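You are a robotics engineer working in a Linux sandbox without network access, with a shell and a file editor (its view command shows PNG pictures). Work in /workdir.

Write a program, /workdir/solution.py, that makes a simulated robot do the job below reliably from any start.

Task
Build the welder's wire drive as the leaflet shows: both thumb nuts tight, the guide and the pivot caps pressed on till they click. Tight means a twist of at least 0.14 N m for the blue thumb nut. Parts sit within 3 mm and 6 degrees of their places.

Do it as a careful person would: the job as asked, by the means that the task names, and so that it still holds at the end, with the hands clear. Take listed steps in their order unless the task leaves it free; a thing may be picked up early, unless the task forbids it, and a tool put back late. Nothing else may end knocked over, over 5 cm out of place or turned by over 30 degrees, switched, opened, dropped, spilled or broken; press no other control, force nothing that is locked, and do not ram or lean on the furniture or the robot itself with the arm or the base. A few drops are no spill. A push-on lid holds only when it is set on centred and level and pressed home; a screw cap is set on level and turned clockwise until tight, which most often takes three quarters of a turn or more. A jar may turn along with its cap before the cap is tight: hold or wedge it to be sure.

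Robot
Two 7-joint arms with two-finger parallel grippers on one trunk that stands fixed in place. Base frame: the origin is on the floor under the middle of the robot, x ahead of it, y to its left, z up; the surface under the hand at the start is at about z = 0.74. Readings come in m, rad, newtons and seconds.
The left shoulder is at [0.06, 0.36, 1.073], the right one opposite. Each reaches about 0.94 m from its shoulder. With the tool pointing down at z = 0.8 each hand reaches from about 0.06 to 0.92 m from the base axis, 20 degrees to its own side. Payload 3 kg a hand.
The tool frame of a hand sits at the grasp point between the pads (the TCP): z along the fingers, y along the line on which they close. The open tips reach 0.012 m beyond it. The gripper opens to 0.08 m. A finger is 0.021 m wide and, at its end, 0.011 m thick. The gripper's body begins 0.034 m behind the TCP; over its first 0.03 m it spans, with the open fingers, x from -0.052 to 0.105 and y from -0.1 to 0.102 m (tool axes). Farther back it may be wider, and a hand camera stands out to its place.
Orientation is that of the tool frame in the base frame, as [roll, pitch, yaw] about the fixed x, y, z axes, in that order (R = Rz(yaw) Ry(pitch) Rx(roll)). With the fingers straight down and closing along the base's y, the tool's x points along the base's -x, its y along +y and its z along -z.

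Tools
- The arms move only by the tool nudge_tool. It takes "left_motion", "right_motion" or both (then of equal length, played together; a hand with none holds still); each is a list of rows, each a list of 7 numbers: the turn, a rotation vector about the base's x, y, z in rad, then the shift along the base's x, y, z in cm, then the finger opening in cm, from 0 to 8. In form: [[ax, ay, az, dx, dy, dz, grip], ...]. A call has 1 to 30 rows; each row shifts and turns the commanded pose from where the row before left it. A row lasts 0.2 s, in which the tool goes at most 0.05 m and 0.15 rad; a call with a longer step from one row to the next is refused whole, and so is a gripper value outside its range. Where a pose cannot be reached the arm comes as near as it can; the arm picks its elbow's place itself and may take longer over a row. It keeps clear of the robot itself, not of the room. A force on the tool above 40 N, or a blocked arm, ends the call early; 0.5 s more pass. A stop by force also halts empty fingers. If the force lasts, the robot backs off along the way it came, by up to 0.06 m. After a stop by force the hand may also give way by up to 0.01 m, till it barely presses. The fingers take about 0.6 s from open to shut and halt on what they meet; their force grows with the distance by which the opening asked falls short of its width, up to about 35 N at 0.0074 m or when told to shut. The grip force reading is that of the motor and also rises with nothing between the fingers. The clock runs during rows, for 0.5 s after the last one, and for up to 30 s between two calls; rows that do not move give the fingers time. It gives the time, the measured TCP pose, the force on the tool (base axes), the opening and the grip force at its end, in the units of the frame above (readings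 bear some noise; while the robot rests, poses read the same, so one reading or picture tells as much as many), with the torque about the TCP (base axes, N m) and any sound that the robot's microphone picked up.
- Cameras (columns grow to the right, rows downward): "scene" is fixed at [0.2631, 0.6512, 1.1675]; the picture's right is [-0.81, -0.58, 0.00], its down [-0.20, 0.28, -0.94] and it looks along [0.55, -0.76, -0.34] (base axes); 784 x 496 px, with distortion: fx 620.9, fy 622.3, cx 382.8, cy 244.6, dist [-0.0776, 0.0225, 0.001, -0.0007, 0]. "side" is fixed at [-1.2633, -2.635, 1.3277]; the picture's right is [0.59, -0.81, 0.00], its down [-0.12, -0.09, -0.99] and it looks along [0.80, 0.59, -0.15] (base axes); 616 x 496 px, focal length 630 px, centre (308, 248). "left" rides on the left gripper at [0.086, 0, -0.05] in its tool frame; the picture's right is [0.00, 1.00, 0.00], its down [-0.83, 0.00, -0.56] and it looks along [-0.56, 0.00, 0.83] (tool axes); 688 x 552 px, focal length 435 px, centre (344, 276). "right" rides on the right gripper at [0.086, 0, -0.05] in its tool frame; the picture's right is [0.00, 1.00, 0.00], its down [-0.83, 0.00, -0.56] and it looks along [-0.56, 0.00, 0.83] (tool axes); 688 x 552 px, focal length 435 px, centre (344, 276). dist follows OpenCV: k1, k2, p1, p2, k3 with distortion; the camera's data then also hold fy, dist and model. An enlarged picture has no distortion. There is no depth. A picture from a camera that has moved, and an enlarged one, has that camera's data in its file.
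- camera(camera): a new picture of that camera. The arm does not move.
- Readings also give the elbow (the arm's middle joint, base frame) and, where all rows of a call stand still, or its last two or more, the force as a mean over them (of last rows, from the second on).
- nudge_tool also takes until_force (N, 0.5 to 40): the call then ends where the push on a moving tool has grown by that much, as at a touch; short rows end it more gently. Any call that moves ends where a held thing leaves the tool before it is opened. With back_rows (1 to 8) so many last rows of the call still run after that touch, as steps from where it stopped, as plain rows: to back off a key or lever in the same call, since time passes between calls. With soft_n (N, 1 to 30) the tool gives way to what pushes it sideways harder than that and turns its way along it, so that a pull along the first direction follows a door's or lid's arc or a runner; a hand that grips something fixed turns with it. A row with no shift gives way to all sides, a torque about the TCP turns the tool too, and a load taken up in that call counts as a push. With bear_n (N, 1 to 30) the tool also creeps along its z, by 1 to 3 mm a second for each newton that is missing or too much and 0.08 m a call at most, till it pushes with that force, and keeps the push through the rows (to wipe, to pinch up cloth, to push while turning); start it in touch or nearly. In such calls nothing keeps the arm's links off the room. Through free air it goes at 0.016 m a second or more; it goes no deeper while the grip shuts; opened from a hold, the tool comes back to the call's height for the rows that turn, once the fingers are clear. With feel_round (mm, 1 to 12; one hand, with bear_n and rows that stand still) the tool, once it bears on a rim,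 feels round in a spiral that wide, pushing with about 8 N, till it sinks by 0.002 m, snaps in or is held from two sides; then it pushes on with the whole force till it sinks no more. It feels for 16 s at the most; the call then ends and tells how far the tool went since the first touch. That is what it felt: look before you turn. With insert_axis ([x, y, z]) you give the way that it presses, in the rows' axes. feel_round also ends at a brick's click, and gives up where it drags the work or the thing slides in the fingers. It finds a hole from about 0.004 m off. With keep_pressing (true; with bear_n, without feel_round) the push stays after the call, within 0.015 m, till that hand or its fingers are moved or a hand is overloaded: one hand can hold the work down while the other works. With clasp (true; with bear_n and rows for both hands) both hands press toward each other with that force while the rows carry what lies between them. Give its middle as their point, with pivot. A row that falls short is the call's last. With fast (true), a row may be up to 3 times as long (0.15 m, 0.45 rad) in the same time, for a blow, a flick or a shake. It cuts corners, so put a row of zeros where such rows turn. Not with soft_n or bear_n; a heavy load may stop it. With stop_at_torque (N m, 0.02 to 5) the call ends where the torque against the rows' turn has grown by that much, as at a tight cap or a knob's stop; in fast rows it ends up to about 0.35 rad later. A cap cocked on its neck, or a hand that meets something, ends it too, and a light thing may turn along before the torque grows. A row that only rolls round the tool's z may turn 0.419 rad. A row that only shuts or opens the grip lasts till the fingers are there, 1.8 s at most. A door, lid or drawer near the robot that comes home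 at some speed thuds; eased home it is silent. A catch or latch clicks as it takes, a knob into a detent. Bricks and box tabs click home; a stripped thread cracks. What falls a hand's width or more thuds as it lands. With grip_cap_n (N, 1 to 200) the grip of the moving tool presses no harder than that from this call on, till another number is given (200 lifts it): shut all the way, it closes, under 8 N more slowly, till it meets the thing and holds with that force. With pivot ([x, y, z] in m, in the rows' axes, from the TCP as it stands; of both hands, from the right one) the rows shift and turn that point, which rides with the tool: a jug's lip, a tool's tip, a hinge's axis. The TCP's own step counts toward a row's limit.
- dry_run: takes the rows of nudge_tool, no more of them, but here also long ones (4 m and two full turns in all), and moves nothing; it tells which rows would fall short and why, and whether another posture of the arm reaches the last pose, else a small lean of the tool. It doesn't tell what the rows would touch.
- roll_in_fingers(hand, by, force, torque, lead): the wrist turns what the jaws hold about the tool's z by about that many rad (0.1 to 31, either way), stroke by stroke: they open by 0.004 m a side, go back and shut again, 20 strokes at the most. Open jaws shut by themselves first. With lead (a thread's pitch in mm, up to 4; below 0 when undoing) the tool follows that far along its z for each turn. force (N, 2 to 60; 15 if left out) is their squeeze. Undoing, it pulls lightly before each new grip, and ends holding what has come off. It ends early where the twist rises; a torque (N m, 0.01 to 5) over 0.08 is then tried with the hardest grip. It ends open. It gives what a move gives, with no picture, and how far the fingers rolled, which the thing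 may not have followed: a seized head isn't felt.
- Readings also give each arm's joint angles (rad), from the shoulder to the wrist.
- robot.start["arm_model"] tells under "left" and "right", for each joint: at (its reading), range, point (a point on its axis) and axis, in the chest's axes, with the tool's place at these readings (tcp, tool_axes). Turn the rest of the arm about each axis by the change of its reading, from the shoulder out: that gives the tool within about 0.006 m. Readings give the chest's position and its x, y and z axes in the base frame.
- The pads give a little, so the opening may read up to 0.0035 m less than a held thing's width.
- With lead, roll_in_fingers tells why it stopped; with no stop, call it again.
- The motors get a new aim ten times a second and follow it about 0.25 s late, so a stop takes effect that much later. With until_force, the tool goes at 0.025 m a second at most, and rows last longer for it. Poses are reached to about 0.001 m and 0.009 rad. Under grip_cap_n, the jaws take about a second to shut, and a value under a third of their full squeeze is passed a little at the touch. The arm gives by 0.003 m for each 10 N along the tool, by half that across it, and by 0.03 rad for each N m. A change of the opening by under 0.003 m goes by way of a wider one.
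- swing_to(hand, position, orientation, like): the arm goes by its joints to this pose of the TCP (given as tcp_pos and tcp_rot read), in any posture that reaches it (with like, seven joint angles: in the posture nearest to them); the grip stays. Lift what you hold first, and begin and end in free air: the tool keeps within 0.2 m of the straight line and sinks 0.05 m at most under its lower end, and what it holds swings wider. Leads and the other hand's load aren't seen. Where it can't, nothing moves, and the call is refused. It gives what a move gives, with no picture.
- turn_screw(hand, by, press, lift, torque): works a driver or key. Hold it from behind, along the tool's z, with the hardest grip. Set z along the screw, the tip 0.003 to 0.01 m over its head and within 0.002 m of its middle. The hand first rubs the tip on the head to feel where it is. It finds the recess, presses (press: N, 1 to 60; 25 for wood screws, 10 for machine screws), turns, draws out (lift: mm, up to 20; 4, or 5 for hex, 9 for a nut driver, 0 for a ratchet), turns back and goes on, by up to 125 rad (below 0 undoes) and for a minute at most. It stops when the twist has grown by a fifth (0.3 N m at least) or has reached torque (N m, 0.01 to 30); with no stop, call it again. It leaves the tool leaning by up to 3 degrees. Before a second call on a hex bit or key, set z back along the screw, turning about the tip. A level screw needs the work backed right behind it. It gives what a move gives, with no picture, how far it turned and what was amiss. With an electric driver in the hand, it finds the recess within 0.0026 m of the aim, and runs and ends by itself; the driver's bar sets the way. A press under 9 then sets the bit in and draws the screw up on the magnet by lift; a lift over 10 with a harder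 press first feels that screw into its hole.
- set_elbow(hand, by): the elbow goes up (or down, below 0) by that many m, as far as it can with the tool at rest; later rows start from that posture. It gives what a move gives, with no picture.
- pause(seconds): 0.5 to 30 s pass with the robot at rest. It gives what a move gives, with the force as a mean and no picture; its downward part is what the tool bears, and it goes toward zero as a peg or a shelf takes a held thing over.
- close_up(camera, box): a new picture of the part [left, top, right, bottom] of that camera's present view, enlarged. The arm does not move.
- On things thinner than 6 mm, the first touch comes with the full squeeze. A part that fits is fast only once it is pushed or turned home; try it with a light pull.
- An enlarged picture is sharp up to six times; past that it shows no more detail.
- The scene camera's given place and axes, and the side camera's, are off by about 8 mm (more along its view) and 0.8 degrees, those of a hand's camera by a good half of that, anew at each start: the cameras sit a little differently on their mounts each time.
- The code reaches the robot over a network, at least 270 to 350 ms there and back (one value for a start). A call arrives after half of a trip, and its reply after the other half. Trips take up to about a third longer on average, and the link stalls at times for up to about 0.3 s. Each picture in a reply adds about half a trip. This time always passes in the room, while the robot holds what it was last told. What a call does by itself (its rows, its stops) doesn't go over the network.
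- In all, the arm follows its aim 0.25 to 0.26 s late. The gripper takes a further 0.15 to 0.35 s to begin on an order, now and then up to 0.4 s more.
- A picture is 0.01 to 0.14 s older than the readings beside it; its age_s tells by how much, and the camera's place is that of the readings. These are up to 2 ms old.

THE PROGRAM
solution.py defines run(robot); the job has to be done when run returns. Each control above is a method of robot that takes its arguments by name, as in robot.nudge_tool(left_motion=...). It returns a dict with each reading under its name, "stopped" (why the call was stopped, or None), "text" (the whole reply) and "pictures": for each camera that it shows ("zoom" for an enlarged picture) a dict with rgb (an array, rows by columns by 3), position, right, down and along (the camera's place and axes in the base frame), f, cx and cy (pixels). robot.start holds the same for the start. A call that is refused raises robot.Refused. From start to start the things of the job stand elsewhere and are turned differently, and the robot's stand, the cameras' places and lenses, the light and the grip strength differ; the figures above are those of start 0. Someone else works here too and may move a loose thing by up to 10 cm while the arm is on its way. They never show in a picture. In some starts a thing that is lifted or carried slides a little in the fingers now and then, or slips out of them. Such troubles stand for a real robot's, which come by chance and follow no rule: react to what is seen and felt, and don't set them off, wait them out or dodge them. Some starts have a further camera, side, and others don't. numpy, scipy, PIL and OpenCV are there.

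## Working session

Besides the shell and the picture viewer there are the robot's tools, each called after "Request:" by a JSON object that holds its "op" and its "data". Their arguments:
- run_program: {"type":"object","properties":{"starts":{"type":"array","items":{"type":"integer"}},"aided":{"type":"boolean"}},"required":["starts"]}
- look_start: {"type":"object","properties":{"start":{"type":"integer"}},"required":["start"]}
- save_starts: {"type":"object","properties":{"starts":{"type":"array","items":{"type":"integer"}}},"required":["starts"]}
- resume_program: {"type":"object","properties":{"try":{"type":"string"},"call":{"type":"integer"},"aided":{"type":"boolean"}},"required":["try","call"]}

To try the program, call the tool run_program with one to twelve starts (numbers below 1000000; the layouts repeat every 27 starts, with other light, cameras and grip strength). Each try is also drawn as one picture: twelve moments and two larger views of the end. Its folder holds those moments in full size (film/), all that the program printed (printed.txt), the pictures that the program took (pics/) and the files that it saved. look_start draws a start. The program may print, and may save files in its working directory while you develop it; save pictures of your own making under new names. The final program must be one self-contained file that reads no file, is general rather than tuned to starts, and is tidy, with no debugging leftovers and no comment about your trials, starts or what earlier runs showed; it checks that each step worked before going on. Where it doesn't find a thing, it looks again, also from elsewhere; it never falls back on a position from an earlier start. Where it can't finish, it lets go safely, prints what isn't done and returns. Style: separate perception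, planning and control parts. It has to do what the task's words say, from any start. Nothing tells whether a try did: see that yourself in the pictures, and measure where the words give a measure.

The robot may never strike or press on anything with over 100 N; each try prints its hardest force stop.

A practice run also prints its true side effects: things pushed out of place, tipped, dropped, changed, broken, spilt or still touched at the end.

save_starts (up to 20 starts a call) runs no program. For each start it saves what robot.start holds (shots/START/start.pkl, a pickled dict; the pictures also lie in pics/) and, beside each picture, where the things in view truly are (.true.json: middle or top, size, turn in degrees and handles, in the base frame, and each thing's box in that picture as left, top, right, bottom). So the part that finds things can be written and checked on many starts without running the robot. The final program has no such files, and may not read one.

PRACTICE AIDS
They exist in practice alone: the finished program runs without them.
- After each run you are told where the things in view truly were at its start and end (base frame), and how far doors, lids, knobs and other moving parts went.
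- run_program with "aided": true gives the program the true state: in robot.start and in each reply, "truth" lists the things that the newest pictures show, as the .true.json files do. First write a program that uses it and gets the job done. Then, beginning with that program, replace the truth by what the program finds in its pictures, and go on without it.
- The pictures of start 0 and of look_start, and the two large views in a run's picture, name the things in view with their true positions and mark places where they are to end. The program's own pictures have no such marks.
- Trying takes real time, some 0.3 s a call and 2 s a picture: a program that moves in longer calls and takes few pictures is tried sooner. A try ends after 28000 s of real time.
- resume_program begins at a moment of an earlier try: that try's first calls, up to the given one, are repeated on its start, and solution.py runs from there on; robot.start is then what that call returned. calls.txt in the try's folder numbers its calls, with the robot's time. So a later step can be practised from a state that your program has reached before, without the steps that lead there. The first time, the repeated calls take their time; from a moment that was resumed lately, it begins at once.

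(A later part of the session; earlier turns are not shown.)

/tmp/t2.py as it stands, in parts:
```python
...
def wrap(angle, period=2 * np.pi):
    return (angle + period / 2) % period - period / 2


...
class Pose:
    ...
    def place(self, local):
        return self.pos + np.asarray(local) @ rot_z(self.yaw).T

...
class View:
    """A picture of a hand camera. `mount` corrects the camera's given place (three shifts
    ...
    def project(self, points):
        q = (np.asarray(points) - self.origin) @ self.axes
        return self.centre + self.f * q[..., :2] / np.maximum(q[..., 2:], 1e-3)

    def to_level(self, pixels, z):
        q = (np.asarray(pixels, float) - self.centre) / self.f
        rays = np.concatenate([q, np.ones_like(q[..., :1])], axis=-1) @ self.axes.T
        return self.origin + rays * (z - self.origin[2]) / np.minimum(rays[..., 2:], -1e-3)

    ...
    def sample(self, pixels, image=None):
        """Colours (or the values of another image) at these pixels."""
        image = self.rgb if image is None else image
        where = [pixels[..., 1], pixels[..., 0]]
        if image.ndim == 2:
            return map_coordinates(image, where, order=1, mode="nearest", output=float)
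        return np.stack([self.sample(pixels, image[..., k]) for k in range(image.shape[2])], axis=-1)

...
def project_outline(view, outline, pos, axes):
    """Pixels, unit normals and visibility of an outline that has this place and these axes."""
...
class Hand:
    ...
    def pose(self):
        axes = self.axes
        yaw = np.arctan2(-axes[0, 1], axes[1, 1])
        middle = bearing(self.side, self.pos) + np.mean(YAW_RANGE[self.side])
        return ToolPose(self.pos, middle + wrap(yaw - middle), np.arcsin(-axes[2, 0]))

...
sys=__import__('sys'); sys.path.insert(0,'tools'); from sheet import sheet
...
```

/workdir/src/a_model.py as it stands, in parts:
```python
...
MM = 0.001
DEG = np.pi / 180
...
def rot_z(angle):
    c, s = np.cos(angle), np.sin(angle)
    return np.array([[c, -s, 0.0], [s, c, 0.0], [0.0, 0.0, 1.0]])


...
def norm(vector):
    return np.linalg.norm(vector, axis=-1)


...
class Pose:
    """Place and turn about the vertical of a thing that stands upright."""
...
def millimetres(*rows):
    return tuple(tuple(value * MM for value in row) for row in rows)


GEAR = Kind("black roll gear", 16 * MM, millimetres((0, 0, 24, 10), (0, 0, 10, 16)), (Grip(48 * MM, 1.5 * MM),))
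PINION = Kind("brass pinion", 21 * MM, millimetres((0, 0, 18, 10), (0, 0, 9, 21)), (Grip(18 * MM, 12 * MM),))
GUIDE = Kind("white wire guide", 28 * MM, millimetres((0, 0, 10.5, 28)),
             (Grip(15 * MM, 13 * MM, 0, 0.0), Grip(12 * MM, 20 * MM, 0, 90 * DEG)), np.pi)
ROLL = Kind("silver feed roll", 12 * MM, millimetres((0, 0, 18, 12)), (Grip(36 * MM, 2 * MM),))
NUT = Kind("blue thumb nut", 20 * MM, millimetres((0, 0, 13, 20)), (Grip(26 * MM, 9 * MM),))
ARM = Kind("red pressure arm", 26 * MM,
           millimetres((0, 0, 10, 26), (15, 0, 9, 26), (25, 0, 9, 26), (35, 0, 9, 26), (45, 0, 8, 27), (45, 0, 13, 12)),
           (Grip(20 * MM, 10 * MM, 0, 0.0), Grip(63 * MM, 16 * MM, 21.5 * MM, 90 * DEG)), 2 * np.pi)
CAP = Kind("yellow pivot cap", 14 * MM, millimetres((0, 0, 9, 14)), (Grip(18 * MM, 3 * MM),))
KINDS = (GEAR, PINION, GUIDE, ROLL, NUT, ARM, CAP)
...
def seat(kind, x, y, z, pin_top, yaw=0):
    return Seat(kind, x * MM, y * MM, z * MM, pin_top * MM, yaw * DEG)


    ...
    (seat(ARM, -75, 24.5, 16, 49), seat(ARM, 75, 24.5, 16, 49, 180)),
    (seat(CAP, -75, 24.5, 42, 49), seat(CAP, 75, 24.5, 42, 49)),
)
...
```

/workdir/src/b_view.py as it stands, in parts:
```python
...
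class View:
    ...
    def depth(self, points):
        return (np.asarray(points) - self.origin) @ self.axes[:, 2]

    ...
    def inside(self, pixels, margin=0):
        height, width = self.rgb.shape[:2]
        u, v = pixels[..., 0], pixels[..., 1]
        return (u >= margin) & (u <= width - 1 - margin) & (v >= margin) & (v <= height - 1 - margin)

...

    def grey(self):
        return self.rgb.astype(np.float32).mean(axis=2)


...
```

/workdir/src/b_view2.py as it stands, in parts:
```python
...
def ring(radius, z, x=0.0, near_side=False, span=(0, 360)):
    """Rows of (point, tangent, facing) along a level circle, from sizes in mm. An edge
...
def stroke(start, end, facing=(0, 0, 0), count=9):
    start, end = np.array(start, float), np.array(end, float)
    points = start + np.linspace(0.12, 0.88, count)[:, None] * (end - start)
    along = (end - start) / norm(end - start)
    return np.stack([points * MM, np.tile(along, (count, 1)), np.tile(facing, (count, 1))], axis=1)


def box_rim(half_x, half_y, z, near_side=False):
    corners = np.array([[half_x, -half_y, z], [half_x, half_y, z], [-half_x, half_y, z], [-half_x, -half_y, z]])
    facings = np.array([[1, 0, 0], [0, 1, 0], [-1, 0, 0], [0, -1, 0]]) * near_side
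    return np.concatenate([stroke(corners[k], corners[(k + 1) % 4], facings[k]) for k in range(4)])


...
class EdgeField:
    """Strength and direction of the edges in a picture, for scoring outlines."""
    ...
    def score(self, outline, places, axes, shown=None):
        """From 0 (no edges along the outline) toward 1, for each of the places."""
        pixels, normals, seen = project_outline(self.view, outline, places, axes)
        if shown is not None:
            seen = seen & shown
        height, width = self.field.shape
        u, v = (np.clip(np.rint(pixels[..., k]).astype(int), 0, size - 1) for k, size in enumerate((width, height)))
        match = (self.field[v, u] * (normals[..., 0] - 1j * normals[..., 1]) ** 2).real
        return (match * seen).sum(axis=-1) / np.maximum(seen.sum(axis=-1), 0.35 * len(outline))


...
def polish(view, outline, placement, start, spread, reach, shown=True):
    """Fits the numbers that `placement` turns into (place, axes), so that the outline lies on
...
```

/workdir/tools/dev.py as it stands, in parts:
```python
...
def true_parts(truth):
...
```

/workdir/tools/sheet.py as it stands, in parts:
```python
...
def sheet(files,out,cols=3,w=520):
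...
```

View /workdir/start0/pics/000_right.png

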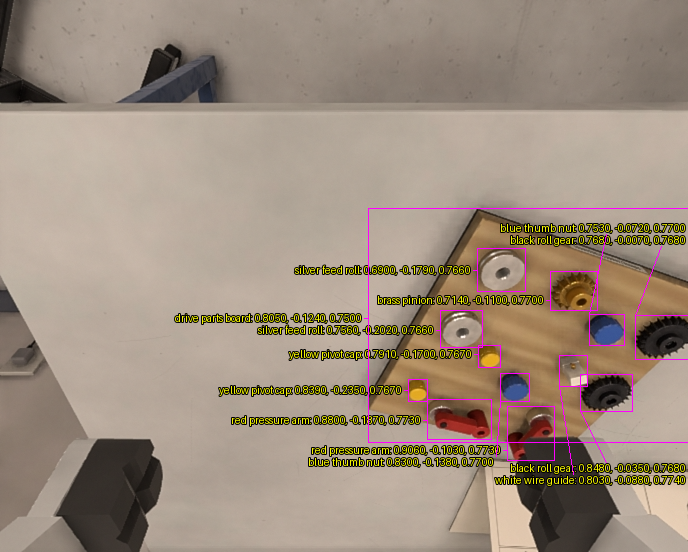

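View /workdir/start0/pics/000_left.png

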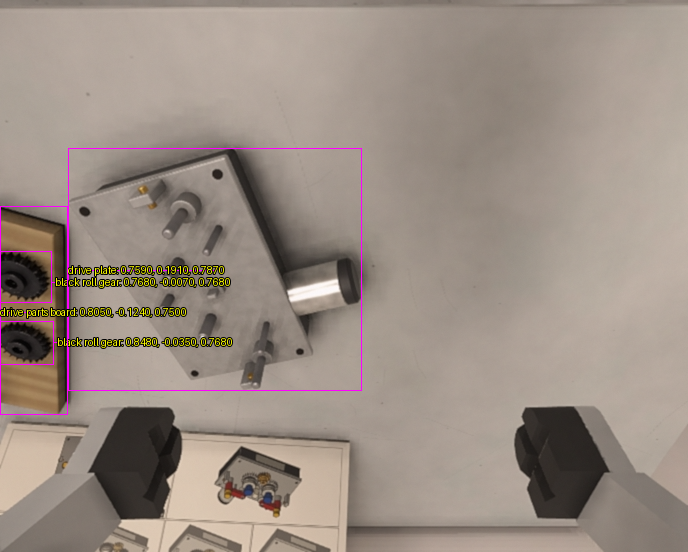

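```bash
cd /workdir; cat tools/show.py tools/sheet.py tools/lay.py; python3 - <<'E'
import pickle
L=pickle.load(open('runs/010_start27/log.pkl','rb'))
print([ (i,e.get('tag')) for i,e in enumerate(L)])
for t in L[0]['truth']: print(t)
E
cat solution.py | tail -50
```

```text
import sys,pickle,cv2,numpy as np
sys.path.insert(0,'tools'); from sheet import sheet
L=pickle.load(open(sys.argv[1],'rb'))
if len(sys.argv)==2:
    print([(i,l['tag']) for i,l in enumerate(L)]); sys.exit()
idx=eval(sys.argv[4]); ims=[]
for i in idx:
    im=np.ascontiguousarray(L[i]['pic']['rgb'][:,:,::-1]); cv2.putText(im,f"{i} {L[i]['tag']}",(3,18),0,0.6,(0,0,255),1); ims.append(im)
sheet(ims,'v/a.png',int(sys.argv[2]),int(sys.argv[3]))
import sys,cv2,numpy as np
def sheet(files,out,cols=3,w=520):
    ims=[]
    for f in files:
        im=cv2.imread(f) if isinstance(f,str) else f
        im=cv2.resize(im,(w,int(im.shape[0]*w/im.shape[1])),interpolation=cv2.INTER_AREA if im.shape[1]>w else cv2.INTER_CUBIC)
        if isinstance(f,str): cv2.putText(im,f[-32:],(3,14),0,0.45,(0,0,255),1)
        ims.append(im)
    h=max(i.shape[0] for i in ims)
    rows=(len(ims)+cols-1)//cols
    S=np.zeros((rows*h,cols*w,3),np.uint8)
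    for k,i in enumerate(ims): S[k//cols*h:k//cols*h+i.shape[0],k%cols*w:k%cols*w+w]=i
    cv2.imwrite(out,S)
if __name__=='__main__':
    sheet(sys.argv[4:],sys.argv[1],int(sys.argv[2]),int(sys.argv[3]))
import json,numpy as np
def things(s):
    best=[]
    out={}
    for c in ['left','right','scene','side']:
        try: t=json.load(open(f'shots/{s}/pics/000_{c}.true.json'))['things']
        except FileNotFoundError: continue
        for k in t: out[(k['name'],tuple(k['centre']))]=k
    return list(out.values())
if __name__=='__main__':
  SL=np.array([0.06,0.36]); SR=np.array([0.06,-0.36])
  for s in range(27):
    th=things(s); p=[t for t in th if t['name']=='drive plate'][0]; a=np.radians(p['yaw']); R=np.array([[np.cos(a),-np.sin(a)],[np.sin(a),np.cos(a)]])
    c=np.array(p['centre'][:2])-R@[0,0.028]
    d=lambda q,S=SL:int(1000*np.linalg.norm(c+R@(np.array(q)/1000)-S))
    parts=[t for t in th if t['name'] not in('drive plate','drive parts board','drive leaflet')]
    dl=np.array([np.linalg.norm(t['centre'][:2]-SL) for t in parts]); dr=np.array([np.linalg.norm(t['centre'][:2]-SR) for t in parts])
    far=[(t['name'].split()[-1],int(1000*m)) for t,m in zip(parts,np.minimum(dl,dr)) if m>0.785]
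    lf=[(t['centre'][:2],t['yaw']) for t in th if 'leaflet' in t['name']]
    print(s,'studs',d([30,-8]),d([-30,-8]),'mot',d([0,-32]),'tang',d([0,11]),'piv',d([75,24.5]),d([-75,24.5]),'Rctr',d([0,0],SR),'nL<.785',(dl<0.785).sum(),'far',far,lf)
[(0, 'cal'), (1, 'cal'), (2, 'cal'), (3, 'cal'), (4, 'cal'), (5, 'cal'), (6, 'board'), (7, 'board'), (8, 'board'), (9, 'board'), (10, 'z brass pinion'), (11, 'z black roll gear'), (12, 'z silver feed roll'), (13, 'z red pressure arm'), (14, 'z blue thumb nut'), (15, 'z yellow pivot cap'), (16, 'z white wire guide')]
{'name': 'drive plate', 'centre': [0.759, 0.192, 0.787], 'size': [0.204, 0.186, 0.095], 'yaw': 15.0, 'tilt': 0, 'foot_top_z': [0.74, 0.835]}
{'name': 'brass pinion', 'centre': [0.714, -0.109, 0.77], 'size': [0.036, 0.036, 0.021], 'yaw': 173.0, 'tilt': 0, 'foot_top_z': [0.76, 0.781]}
{'name': 'black roll gear', 'centre': [0.768, -0.007, 0.768], 'size': [0.048, 0.047, 0.016], 'yaw': 96.0, 'tilt': 0, 'foot_top_z': [0.76, 0.776]}
{'name': 'silver feed roll', 'centre': [0.69, -0.178, 0.766], 'size': [0.036, 0.036, 0.012], 'yaw': -110.0, 'tilt': 0, 'foot_top_z': [0.76, 0.772]}
{'name': 'red pressure arm', 'centre': [0.906, -0.103, 0.773], 'size': [0.068, 0.026, 0.026], 'yaw': 160.0, 'tilt': 0, 'foot_top_z': [0.76, 0.786]}
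{'name': 'black roll gear', 'centre': [0.848, -0.035, 0.768], 'size': [0.048, 0.047, 0.016], 'yaw': 145.0, 'tilt': 0, 'foot_top_z': [0.76, 0.776]}
{'name': 'silver feed roll', 'centre': [0.756, -0.202, 0.766], 'size': [0.036, 0.036, 0.012], 'yaw': -110.0, 'tilt': 0, 'foot_top_z': [0.76, 0.772]}
{'name': 'red pressure arm', 'centre': [0.88, -0.187, 0.773], 'size': [0.068, 0.026, 0.026], 'yaw': -110.0, 'tilt': 0, 'foot_top_z': [0.76, 0.786]}
{'name': 'blue thumb nut', 'centre': [0.753, -0.071, 0.77], 'size': [0.026, 0.026, 0.02], 'yaw': -114.0, 'tilt': 0, 'foot_top_z': [0.76, 0.78]}
{'name': 'yellow pivot cap', 'centre': [0.791, -0.17, 0.767], 'size': [0.018, 0.018, 0.014], 'yaw': 147.0, 'tilt': 0, 'foot_top_z': [0.76, 0.774]}
{'name': 'blue thumb nut', 'centre': [0.83, -0.138, 0.77], 'size': [0.026, 0.026, 0.02], 'yaw': -110.0, 'tilt': 0, 'foot_top_z': [0.76, 0.78]}
{'name': 'yellow pivot cap', 'centre': [0.84, -0.235, 0.767], 'size': [0.018, 0.018, 0.014], 'yaw': -74.0, 'tilt': 0, 'foot_top_z': [0.76, 0.774]}
{'name': 'white wire guide', 'centre': [0.803, -0.087, 0.774], 'size': [0.021, 0.015, 0.028], 'yaw': 19.0, 'tilt': 0, 'foot_top_z': [0.76, 0.788]}
{'name': 'drive parts board', 'centre': [0.805, -0.124, 0.75], 'size': [0.25, 0.25, 0.02], 'yaw': -110.0, 'tilt': 0, 'foot_top_z': [0.74, 0.76]}
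def say(h,tag='',ref=None):
    r=h.reply; t=r['text'].split('\n'); ks=[l[:230] for l in t if not l.startswith(('left_','right_','chest','time_s','left joints','right joints'))]
    p=h.pos-(ref if ref is not None else 0)
    print(f"{tag} t{r.get('time_s')} p{np.round(p*1000,1)} F{h.force} M{h.reading('moment')} o{h.opening*1000:.1f} g{h.reading('grasp_force')}",*ks)
def true_parts(truth):
    out=[]
    for t in truth:
        for k in KINDS:
            if k.name==t['name']:
                p=Pose(np.array([*t['centre'][:2],t['foot_top_z'][0]]),t['yaw']*DEG)
                if k is ARM: p=Pose(p.place([-0.024,0,0]),p.yaw)
                out.append(Part(k,p))
    return out
def true_plate(truth):
    t=[t for t in truth if t['name']=='drive plate'][0]
    p=Pose(np.array([*t['centre'][:2],0.786]),t['yaw']*DEG); return Pose(p.place([0,-0.028,0]),p.yaw)
def dev_calibrate(L,plate):
    S=[]; b=bearing('left',plate.pos)
    for yaw,lean in [(0,0),(70,0),(-60,0),(-120,-10),(-180,-34),(-180,-5)]:
        pose=camera_pose(plate.pos,0.24,b+yaw*DEG,lean*DEG)
        if not can_reach('left',pose): print('skip',yaw); continue
        L.move(pose,settle=4); v=keep(L,L.look(),'cal'); m=match_screws(v,0.786,6*MM)
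        if not m: print('no match'); continue
        if abs(wrap(m[0].yaw-plate.yaw))>1.5: m=turned_half(*m)
        S.append((v.picture,m[1]))
    L.mount,plate,rms=calibrate_on_plate(S,plate)
    print('mount',L.mount[:3]*1000,L.mount[3:]/DEG,'plate',plate.pos*1000,plate.yaw/DEG,'rms',rms,[len(s[1]) for s in S])
    return plate
def resume_fix(robot):
    if 'left_tcp_pos' not in robot.start: robot.start.update(robot.pause(seconds=0.5))
    robot.start['pictures']={h:dict(rgb=np.zeros((552,688,3)),f=434.6,cx=344,cy=276) for h in('left','right')}
def run(robot):
    L=Hand(robot,'left'); R=Hand(robot,'right'); T=robot.start['truth']
    parts=true_parts(T); 
    try:
        plate=dev_calibrate(L,true_plate(T))
        for p in sorted(parts,key=lambda p:norm(p.pose.pos-SHOULDER['left']))[:0]: pass
        L.move(ToolPose(np.array([0.5,0.4,1.0]),-1.5))
        c=np.array([t for t in T if 'board' in t['name']][0]['centre'])+[0,0,0.01]; b=bearing('right',c)
        for yaw,lean,d in [(0,0,0.33),(-70,-10,0.33),(90,-10,0.33),(180,-30,0.33)]:
            pose=camera_pose(c,d,b+yaw*DEG,lean*DEG)
            print(yaw,reach_to_spare('right',pose))
            R.move(pose,settle=4); keep(R,R.look(),'board')
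        seen=set()
        for p in parts:
            if p.kind in seen: continue
            seen.add(p.kind); keep(R,R.zoom(p.pose.place([0.022 if p.kind is ARM else 0,0,0.012]),0.045 if p.kind is ARM else 0.035),'z '+p.kind.name,guess=(p.pose.pos,p.pose.yaw))
        LOG[0]['truth']=T; LOG[0]['truth_end']=robot.pause(seconds=0.5)['truth']
    finally:
        pickle.dump(LOG,open('log.pkl','wb'))
```

```bash
cd /workdir; python3 tools/show.py runs/010_start27/log.pkl 2 688 "[6,7,8,9]"; cp v/a.png v/b.png; python3 - <<'E'
import pickle,sys,cv2,numpy as np
sys.path.insert(0,'tools'); from sheet import sheet
ims=[]
for s in (27,32,33,35,41,46):
    L=pickle.load(open(f'runs/010_start{s}/log.pkl','rb'))
    for e in L[10:]:
        ims.append(np.ascontiguousarray(e['pic']['rgb'][:,:,::-1]))
sheet(ims,'v/a.png',7,260)
E
```

```text
(no output)
```

View /workdir/v/b.png

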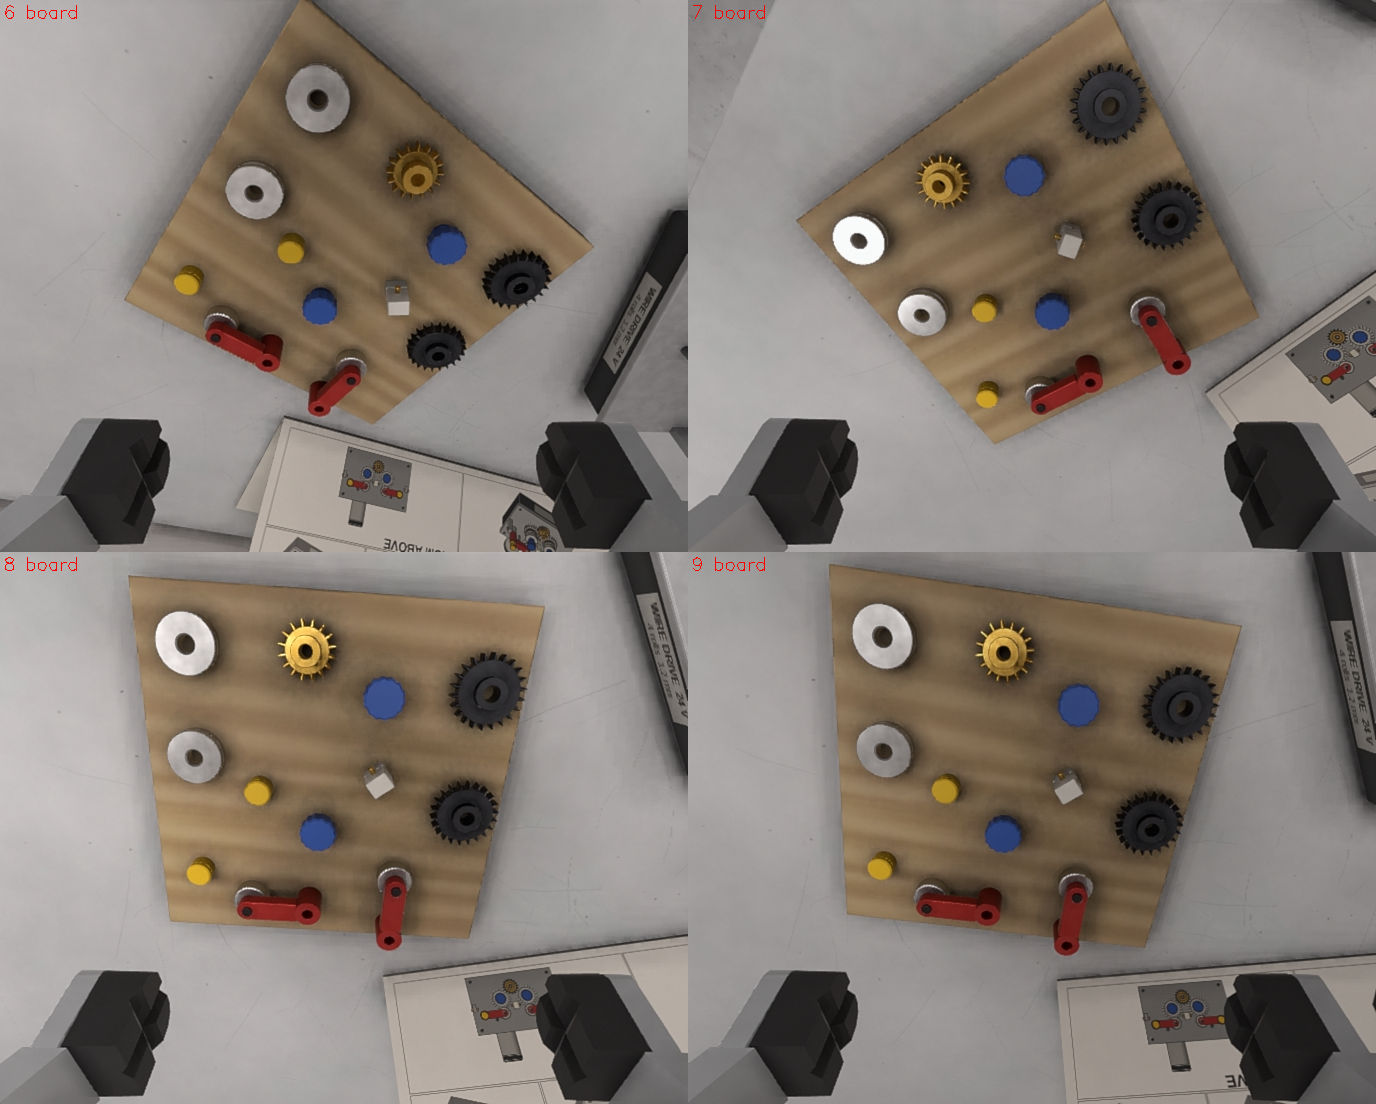

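View /workdir/v/a.png

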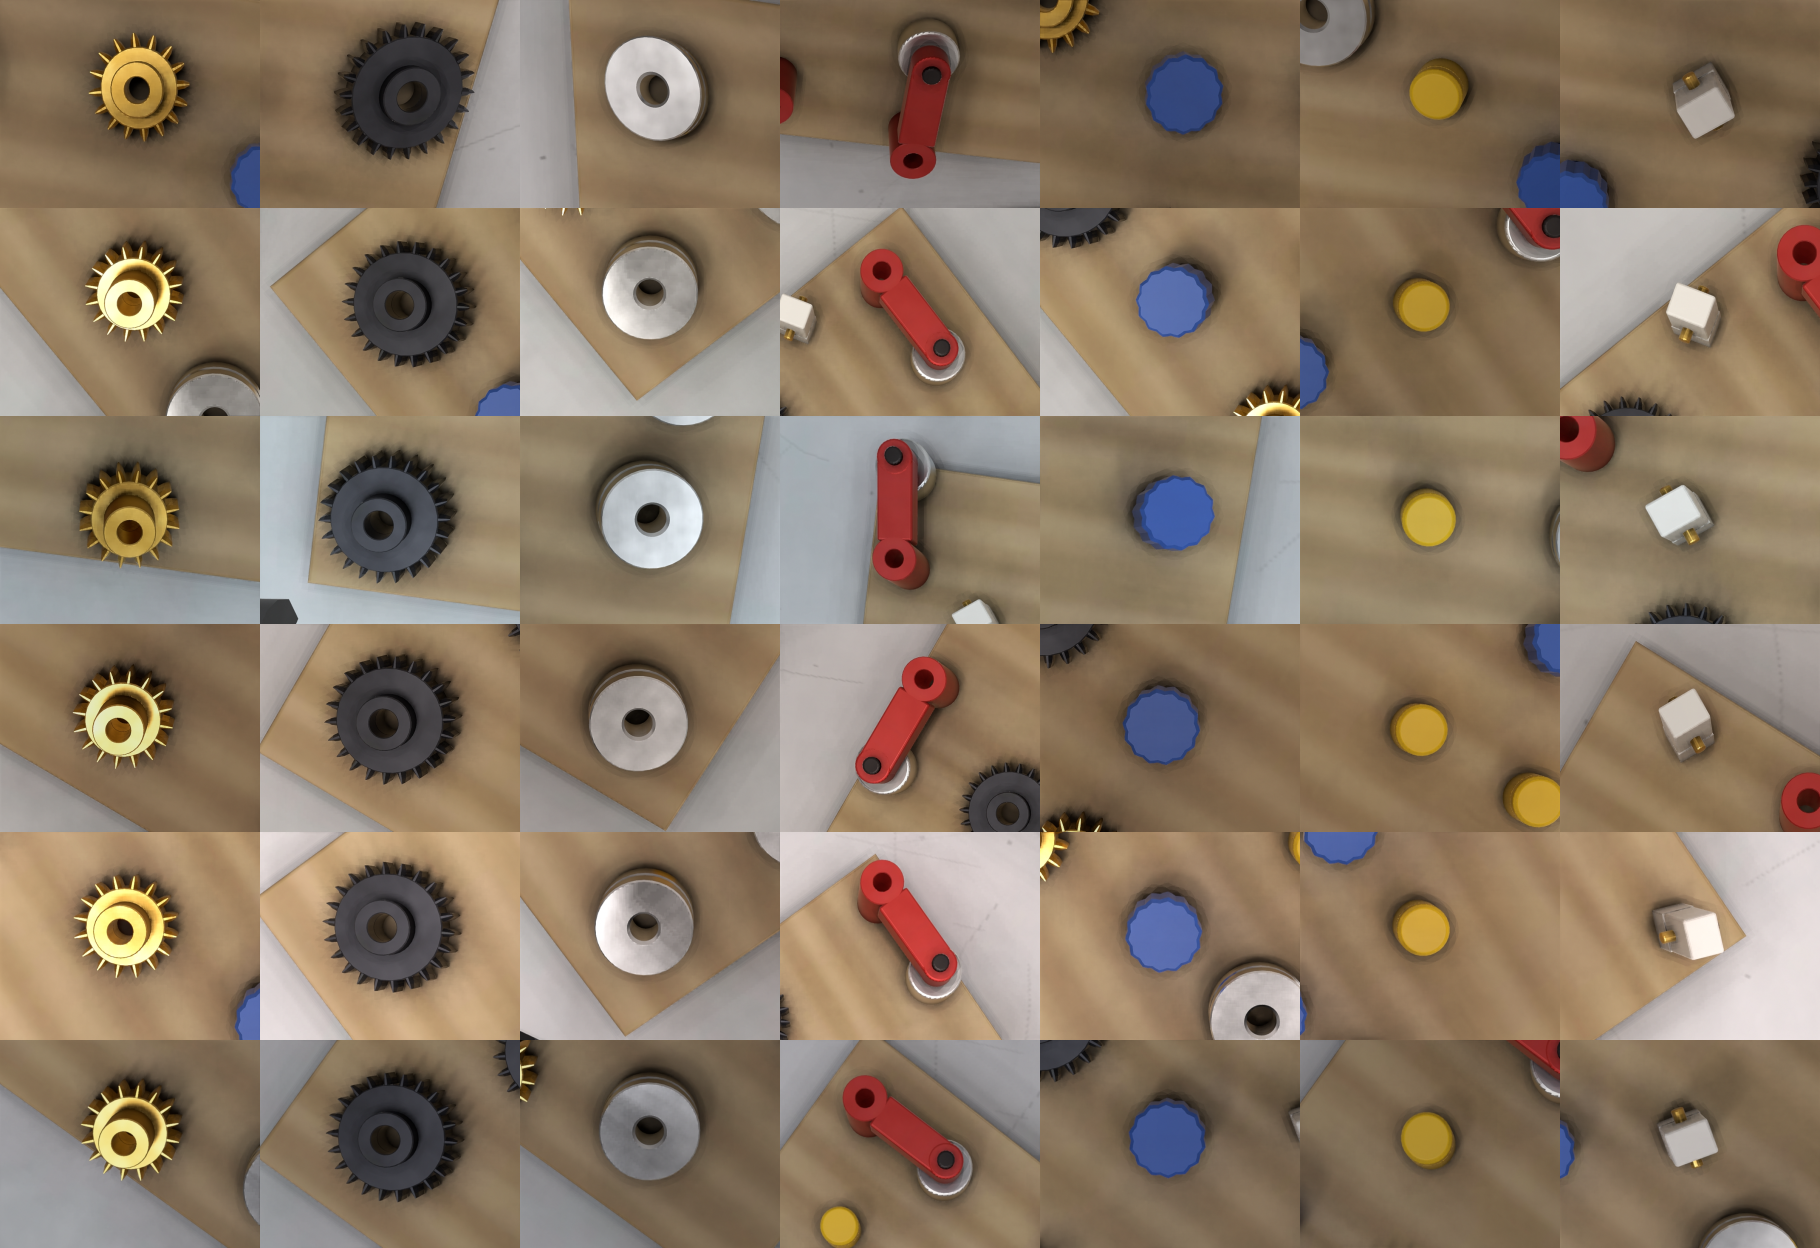

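```bash
cd /workdir; cat src/*.py tools/dev.py > tools/lib.py; cat > /tmp/t.py <<'E'
import sys; sys.path.insert(0,'tools')
from lib import *
for s in (27,32,33,35,41,46):
    L=pickle.load(open(f'runs/010_start{s}/log.pkl','rb'))
    W=View(L[9]['pic']); out=[]
    for e in L[10:]:
        z=View(e['pic']); g=np.stack(np.meshgrid(np.linspace(10,670,30),np.linspace(10,540,30)),-1).reshape(-1,2)
        P=z.to_level(g,0.76); a=z.sample(g); b=W.sample(W.project(P)); out.append(np.median(a/b))
    print(s,np.round(out,2),[np.median(e['pic']['rgb'][e['pic']['rgb'].astype(int).ptp(axis=2)<40] if 0 else e['pic']['rgb'][np.ptp(e['pic']['rgb'],axis=2)<35],axis=0).astype(int).tolist() for e in L[5:10]])
L=pickle.load(open('runs/009_start9/log.pkl','rb'))
print([(i,e['tag']) for i,e in enumerate(L)])
L=pickle.load(open('runs/008_start9/log.pkl','rb'))
print([(i,e['tag']) for i,e in enumerate(L)])
print(L[8].keys(), L[8]['pic'].keys())
E
python3 /tmp/t.py
```

```text
27 [1.11 1.24 1.1  1.12 1.07 0.98 1.16] [[134, 118, 113], [153, 149, 148], [155, 151, 150], [166, 162, 160], [142, 138, 137]]
32 [1.07 1.02 1.23 1.11 1.09 0.99 1.11] [[147, 144, 143], [149, 147, 143], [156, 153, 150], [167, 163, 160], [161, 157, 154]]
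33 [1.06 1.15 1.06 1.03 1.07 1.11 1.11] [[143, 145, 145], [157, 164, 168], [162, 169, 174], [166, 172, 178], [165, 171, 176]]
35 [0.99 1.06 1.08 1.04 0.99 1.02 0.93] [[232, 219, 212], [168, 161, 157], [158, 152, 149], [173, 166, 163], [174, 168, 164]]
41 [1.04 1.06 0.92 1.11 1.07 0.99 1.03] [[176, 177, 181], [191, 183, 182], [191, 183, 182], [190, 181, 179], [199, 191, 190]]
46 [1.03 1.05 1.   1.07 1.03 0.92 1.1 ] [[137, 139, 144], [139, 138, 141], [141, 140, 143], [131, 130, 133], [143, 143, 146]]
[(0, 'pre blue thumb nut'), (1, 'over blue thumb nut'), (2, 'hand blue thumb nut'), (3, 'down blue thumb nut'), (4, 'roll'), (5, 'roll'), (6, 'roll'), (7, 'roll'), (8, 'roll'), (9, 'roll'), (10, 'after blue thumb nut'), (11, 'pre red pressure arm'), (12, 'over red pressure arm'), (13, 'hand red pressure arm'), (14, 'down red pressure arm'), (15, 'after red pressure arm'), (16, 'pre yellow pivot cap'), (17, 'over yellow pivot cap'), (18, 'hand yellow pivot cap'), (19, 'down yellow pivot cap'), (20, 'after yellow pivot cap')]
[(0, 'cal'), (1, 'cal'), (2, 'cal'), (3, 'cal'), (4, 'cal'), (5, 'cal'), (6, 'pre black roll gear'), (7, 'over black roll gear'), (8, 'hand black roll gear'), (9, 'hover black roll gear'), (10, 'after black roll gear'), (11, 'pre black roll gear'), (12, 'over black roll gear'), (13, 'hand black roll gear'), (14, 'hover black roll gear'), (15, 'after black roll gear'), (16, 'pre brass pinion'), (17, 'over brass pinion'), (18, 'hand brass pinion'), (19, 'hover brass pinion'), (20, 'after brass pinion'), (21, 'pre white wire guide'), (22, 'over white wire guide'), (23, 'hand white wire guide'), (24, 'hover white wire guide'), (25, 'after white wire guide'), (26, 'pre silver feed roll'), (27, 'over silver feed roll'), (28, 'hand silver feed roll'), (29, 'hover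 silver feed roll'), (30, 'after silver feed roll'), (31, 'pre silver feed roll'), (32, 'over silver feed roll'), (33, 'hand silver feed roll'), (34, 'hover silver feed roll'), (35, 'after silver feed roll')]
dict_keys(['tag', 'hand', 'pic', 'mount', 'p', 'R', 'opening']) dict_keys(['position', 'right', 'down', 'along', 'f', 'cx', 'cy', 'age_s', 'rgb'])/tmp/t.py:8: RuntimeWarning: divide by zero encountered in divide
  P=z.to_level(g,0.76); a=z.sample(g); b=W.sample(W.project(P)); out.append(np.median(a/b))
```

```bash
cd /workdir; python3 - <<'E'
import re
s=open('src/a_model.py').read()
s=s.replace("seat(CAP, -75, 24.5, 42, 49), seat(CAP, 75, 24.5, 42, 49)","seat(CAP, -75, 24.5, 40, 49), seat(CAP, 75, 24.5, 40, 49)")
s=s.replace("millimetres((0, 0, 10, 26), (15, 0, 9, 26), (25, 0, 9, 26), (35, 0, 9, 26), (45, 0, 8, 27), (45, 0, 13, 12))","millimetres((0, 0, 10, 24), (15, 0, 9, 24), (25, 0, 9, 24), (35, 0, 9, 24), (45, 0, 8, 26), (45, 0, 13, 12))")
open('src/a_model.py','w').write(s)
E
cat > src/b_view3.py <<'E'


# ---- the parts -----------------------------------------------------------------------

@dataclass(frozen=True)
class Look:
    """How a kind of part shows: its edges, points on its top, and the bounds of their
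    colour as (red over green, blue over green, brightness)."""
    outline: np.ndarray
    face: np.ndarray
    colour: tuple


def look(colour, face, *edges):
    return Look(np.concatenate(edges), np.array(face, float) * MM, colour)


def cross(radius, z):
    return [(radius, 0, z), (-radius, 0, z), (0, radius, z), (0, -radius, z)]


WOOD = ((1.07, 0.5, 45), (1.5, 0.85, 255))
PALE = ((0.8, 0.84, 70), (1.2, 1.25, 255))
LOOKS = {
    GEAR: look(((0.7, 0.75, 0), (1.35, 1.5, 115)), cross(7.7, 16) + cross(15, 10),
               ring(19.3, 10), ring(9.8, 16), ring(5.3, 16)),
    ARM: look(((1.7, 0.5, 20), (9, 2, 255)), [(15, 0, 23), (34, 0, 23)] + cross(7, 24),
              ring(9.8, 24, span=(50, 310)), ring(4.2, 24), ring(3.8, 26, 45), ring(7.4, 23, 45, span=(-90, 90)),
              stroke((7, 7.4, 23), (47, 7.4, 23)), stroke((7, -7.4, 23), (47, -7.4, 23))),
    PINION: look(((0.95, 0.1, 40), (1.7, 0.82, 255)), cross(6.6, 21),
                 ring(13.3, 10), ring(8.9, 21), ring(4.3, 21)),
    ROLL: look(PALE, cross(12, 12), ring(17.7, 12), ring(5.6, 12)),
    NUT: look(((0.3, 1.2, 30), (1.0, 3, 255)), cross(9, 20) + [(0, 0, 20)], ring(12.5, 19.3)),
    CAP: look(((1.0, 0.05, 50), (1.6, 0.5, 255)), cross(5.5, 14) + [(0, 0, 14)], ring(8.8, 12.9)),
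    GUIDE: look(PALE, cross(3.5, 28) + [(0, 0, 28)], box_rim(6, 7, 27.6)),
}


def colour_mask(view, bounds):
    red, green, blue = cv2.split(cv2.GaussianBlur(view.rgb, (0, 0), 0.8).astype(np.float32) + 2)
    return cv2.inRange(cv2.merge([red / green, blue / green, (red + green + blue) / 3 - 2]), *bounds) > 0


def grid_round(centre, radius, step):
    ticks = np.arange(-radius, radius + step, step)
    offsets = np.stack(np.meshgrid(ticks, ticks, [0.0]), axis=-1).reshape(-1, 3)
    return centre + offsets[norm(offsets) <= radius]


def search(view, kind, places, count=1):
    """The best poses of a kind of part among these places of its foot, with their scores."""
    look = LOOKS[kind]
    places = places[view.inside(view.project(places))]
    if not len(places):
        return []
    mask = colour_mask(view, look.colour)
    edges = EdgeField(view, max(1.0, 0.6 * MM * view.f / np.median(view.depth(places))))
    step = 2 * MM / norm(look.outline[:, 0, :2]).max()
    rows = []
    for yaw in np.arange(0, max(kind.period, 1e-3), step):
        kept = places
        for point in look.face @ rot_z(yaw).T:
            kept = kept[view.pick(view.project(kept + point), mask)]
        kept = kept[edges.score(look.outline[::5], kept, rot_z(yaw)) > 0.1]
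        rows.append(np.column_stack([kept, np.full(len(kept), yaw), edges.score(look.outline, kept, rot_z(yaw))]))
    rows, found = np.concatenate(rows), []
    while len(rows) and len(found) < count:
        best = rows[rows[:, 4].argmax()]
        found.append((Pose(best[:3], best[3]), best[4]))
        rows = rows[norm(rows[:, :2] - best[:2]) > 17 * MM]
    return found


def refine(view, kind, pose, reach=1 * MM):
    """The pose of a standing part fitted to the picture, and the share of its edges that show."""
    def placement(x):
        return pose.pos + [x[0], x[1], 0], rot_z(pose.yaw + x[2] * (kind.period > 0))

    x, share = polish(view, LOOKS[kind].outline, placement, np.zeros(3), [3 * MM, 3 * MM, 10 * DEG], reach)
    return Pose(placement(x)[0], pose.yaw + x[2]), share
E
python3 - <<'E'
s=open('/workdir/src/b_view.py').read()
s=s.replace('''    def grey(self):''','''    def pick(self, pixels, image):
        """The values of an image at the pixels nearest to these."""
        u, v = (np.clip(np.rint(pixels[..., k]).astype(int), 0, image.shape[1 - k] - 1) for k in range(2))
        return image[v, u]

    def grey(self):''')
open('/workdir/src/b_view.py','w').write(s)
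s=open('/workdir/src/b_view2.py').read()
s=s.replace('''        height, width = self.field.shape
        u, v = (np.clip(np.rint(pixels[..., k]).astype(int), 0, size - 1) for k, size in enumerate((width, height)))
        match = (self.field[v, u] * (''','''        match = (self.view.pick(pixels, self.field) * (''')
open('/workdir/src/b_view2.py','w').write(s)
E
cat > tools/mk.sh <<'E'
cd /workdir; cat src/*.py tools/dev.py > tools/lib.py
E
sh tools/mk.sh; cat > /tmp/t.py <<'E'
import sys,time; sys.path.insert(0,'tools')
from lib import *
from collections import defaultdict
R=defaultdict(list)
for s in (27,32,33,35,41,46):
    L=pickle.load(open(f'runs/010_start{s}/log.pkl','rb')); T=true_parts(L[0]['truth'])
    c=np.array([t for t in L[0]['truth'] if 'board' in t['name']][0]['centre'])+[0,0,0.01]
    G=grid_round(c,0.22,1.2*MM)
    for e in L[6:10]:
        v=View(e['pic'])
        for k in KINDS:
            t=time.time(); F=search(v,k,G,4); t=time.time()-t
            tr=[p for p in T if p.kind is k]
            good=[(sc,min(norm(p.pos-q.pose.pos) for q in tr)) for p,sc in F]
            ok=[sc for sc,d in good if d<0.010]; bad=[sc for sc,d in good if d>=0.010]
            R[k.name].append((min(ok) if len(ok)==len(tr) else 0,max(bad,default=0),t))
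for k,r in R.items():
    r=np.array(r); print(k,'t',r[:,2].mean().round(2)); print('  ok ',r[:,0]); print('  bad',r[:,1])
E
python3 /tmp/t.py
```

```text
black roll gear t 0.14
  ok  [0.55 0.52 0.5  0.51 0.49 0.33 0.48 0.35 0.52 0.56 0.53 0.47 0.52 0.43 0.52 0.45 0.55 0.38 0.57 0.42 0.49 0.5  0.48 0.46]
  bad [0.15 0.15 0.13 0.15 0.23 0.17 0.29 0.19 0.14 0.11 0.19 0.18 0.28 0.12 0.24 0.18 0.16 0.11 0.18 0.19 0.15 0.16 0.16 0.18]
brass pinion t 0.28
  ok  [0.64 0.66 0.64 0.65 0.53 0.55 0.47 0.56 0.69 0.67 0.64 0.65 0.7  0.67 0.62 0.68 0.61 0.67 0.59 0.65 0.55 0.6  0.6  0.66]
  bad [0.43 0.44 0.45 0.44 0.41 0.44 0.43 0.42 0.44 0.45 0.46 0.45 0.41 0.46 0.42 0.45 0.45 0.47 0.47 0.49 0.41 0.45 0.46 0.46]
white wire guide t 3.99
  ok  [0.71 0.74 0.78 0.75 0.74 0.79 0.69 0.82 0.78 0.75 0.8  0.79 0.69 0.71 0.73 0.74 0.68 0.65 0.76 0.77 0.73 0.74 0.72 0.7 ]
  bad [0.41 0.42 0.39 0.4  0.45 0.45 0.5  0.45 0.4  0.38 0.5  0.48 0.47 0.57 0.49 0.45 0.41 0.43 0.42 0.44 0.39 0.4  0.37 0.6 ]
silver feed roll t 0.44
  ok  [0.85 0.88 0.84 0.83 0.81 0.86 0.87 0.82 0.84 0.81 0.84 0.86 0.84 0.85 0.88 0.87 0.87 0.89 0.82 0.81 0.82 0.82 0.9  0.81]
  bad [0.23 0.18 0.2  0.19 0.2  0.17 0.2  0.29 0.2  0.17 0.18 0.28 0.38 0.18 0.18 0.18 0.25 0.2  0.21 0.37 0.19 0.21 0.2  0.25]
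blue thumb nut t 0.09
  ok  [0.73 0.71 0.71 0.71 0.71 0.69 0.71 0.72 0.74 0.74 0.73 0.75 0.73 0.72 0.73 0.74 0.72 0.74 0.73 0.74 0.73 0.72 0.73 0.71]
  bad [0. 0. 0. 0. 0. 0. 0. 0. 0. 0. 0. 0. 0. 0. 0. 0. 0. 0. 0. 0. 0. 0. 0. 0.]
red pressure arm t 2.13
  ok  [0.73 0.69 0.68 0.69 0.65 0.65 0.65 0.65 0.74 0.75 0.72 0.73 0.76 0.76 0.76 0.78 0.75 0.76 0.76 0.8  0.7  0.73 0.74 0.74]
  bad [0.66 0.65 0.63 0.65 0.5  0.49 0.45 0.51 0.55 0.62 0.63 0.65 0.54 0.63 0.68 0.63 0.63 0.6  0.62 0.64 0.55 0.6  0.55 0.63]
yellow pivot cap t 0.08
  ok  [0.78 0.77 0.79 0.78 0.75 0.75 0.76 0.77 0.77 0.77 0.78 0.78 0.78 0.77 0.79 0.78 0.77 0.76 0.79 0.79 0.71 0.72 0.76 0.74]
  bad [ 0.05  0.36  0.43  0.35  0.46  0.35  0.47  0.    0.   -0.03  0.21  0.03  0.2   0.36  0.33  0.    0.34  0.37  0.4   0.    0.36  0.3   0.26  0.  ]
```

```bash
cd /workdir; cat > /tmp/t.py <<'E'
import sys,time; sys.path.insert(0,'tools')
from lib import *
from sheet import sheet
def draw(v,kind,pose,extra=None,crop=0.02):
    im=np.ascontiguousarray(v.rgb[:,:,::-1]).copy()
    c=v.project(pose.place([0,0,kind.height*0.6])); r=int(crop*v.f/v.depth(pose.pos))
    S=460/(2*r)
    M=np.array([[S,0,230-S*c[0]],[0,S,230-S*c[1]]]); im=cv2.warpAffine(im,M,(460,460),flags=cv2.INTER_CUBIC)
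    px,n,seen=project_outline(v,LOOKS[kind].outline,pose.pos,rot_z(pose.yaw))
    for p in px[seen]: cv2.circle(im,tuple(np.rint(M@[*p,1]).astype(int)),1,(0,255,0),-1)
    if extra is not None:
        for p in v.project(pose.place(np.array(extra)*MM)): cv2.circle(im,tuple(np.rint(M@[*p,1]).astype(int)),2,(255,0,255),-1)
    return im
ims=[]
V=[]
for s in (27,32,33,35,41,46):
    L=pickle.load(open(f'runs/010_start{s}/log.pkl','rb'))
    for e in L[10:]:
        if 'guide' in e['tag']: V.append((View(e['pic']),e['guess']))
L=pickle.load(open('runs/004_start1/log.pkl','rb'))
print([(i,e.get('tag')) for i,e in enumerate(L)])
L=pickle.load(open('runs/008_start9/log.pkl','rb'))
for i in (21,22):
    e=L[i]; V.append((View(e['pic'],e['mount']),(np.array([*L[22]['p'][:2],0.76]),0)))
for v,g in V:
    F=search(v,GUIDE,grid_round(g[0],0.015,0.8*MM)); p,sh=refine(v,GUIDE,F[0][0]); print(F[0][1],sh,wrap(p.yaw-g[1],np.pi)/DEG)
    ims.append(draw(v,GUIDE,p,[(x,0,z) for x in(-10.5,10.5) for z in (12,16,20,24)]+[(x,y,z) for x in (-7.5,7.5) for y in (-7.5,7.5) for z in (0,10)]))
sheet(ims,'v/a.png',4,460)
E
python3 /tmp/t.py
```

```text
[(0, 'plate'), (1, 'plate'), (2, 'plate'), (3, 'plate'), (4, 'pz'), (5, 'pz'), (6, 'pz'), (7, 'plate'), (8, 'pz'), (9, 'pz'), (10, 'pz'), (11, 'plate'), (12, 'plate'), (13, 'pz'), (14, 'pz'), (15, 'pz'), (16, 'plate'), (17, 'plate'), (18, 'board'), (19, 'brass pinion'), (20, 'black roll gear'), (21, 'silver feed roll'), (22, 'red pressure arm'), (23, 'blue thumb nut'), (24, 'yellow pivot cap'), (25, 'white wire guide'), (26, 'board'), (27, 'board'), (28, 'brass pinion'), (29, 'black roll gear'), (30, 'silver feed roll'), (31, 'red pressure arm'), (32, 'blue thumb nut'), (33, 'yellow pivot cap'), (34, 'white wire guide')]
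0.7616942584366042 0.75 -0.37207764391369835
0.8298393103456545 0.8333333333333334 -0.04348906938111813
0.8153775734180304 0.9722222222222222 0.17776820812322683
0.7396456860935073 0.9166666666666666 -0.12552245681329344
0.7450949677593552 0.8888888888888888 -0.5877735152685215
0.7316565208061238 0.8333333333333334 -0.0333994254977508Traceback (most recent call last):
  File "/tmp/t.py", line 26, in <module>
    F=search(v,GUIDE,grid_round(g[0],0.015,0.8*MM)); p,sh=refine(v,GUIDE,F[0][0]); print(F[0][1],sh,wrap(p.yaw-g[1],np.pi)/DEG)
                                                                         ~^^^
IndexError: list index out of range
```

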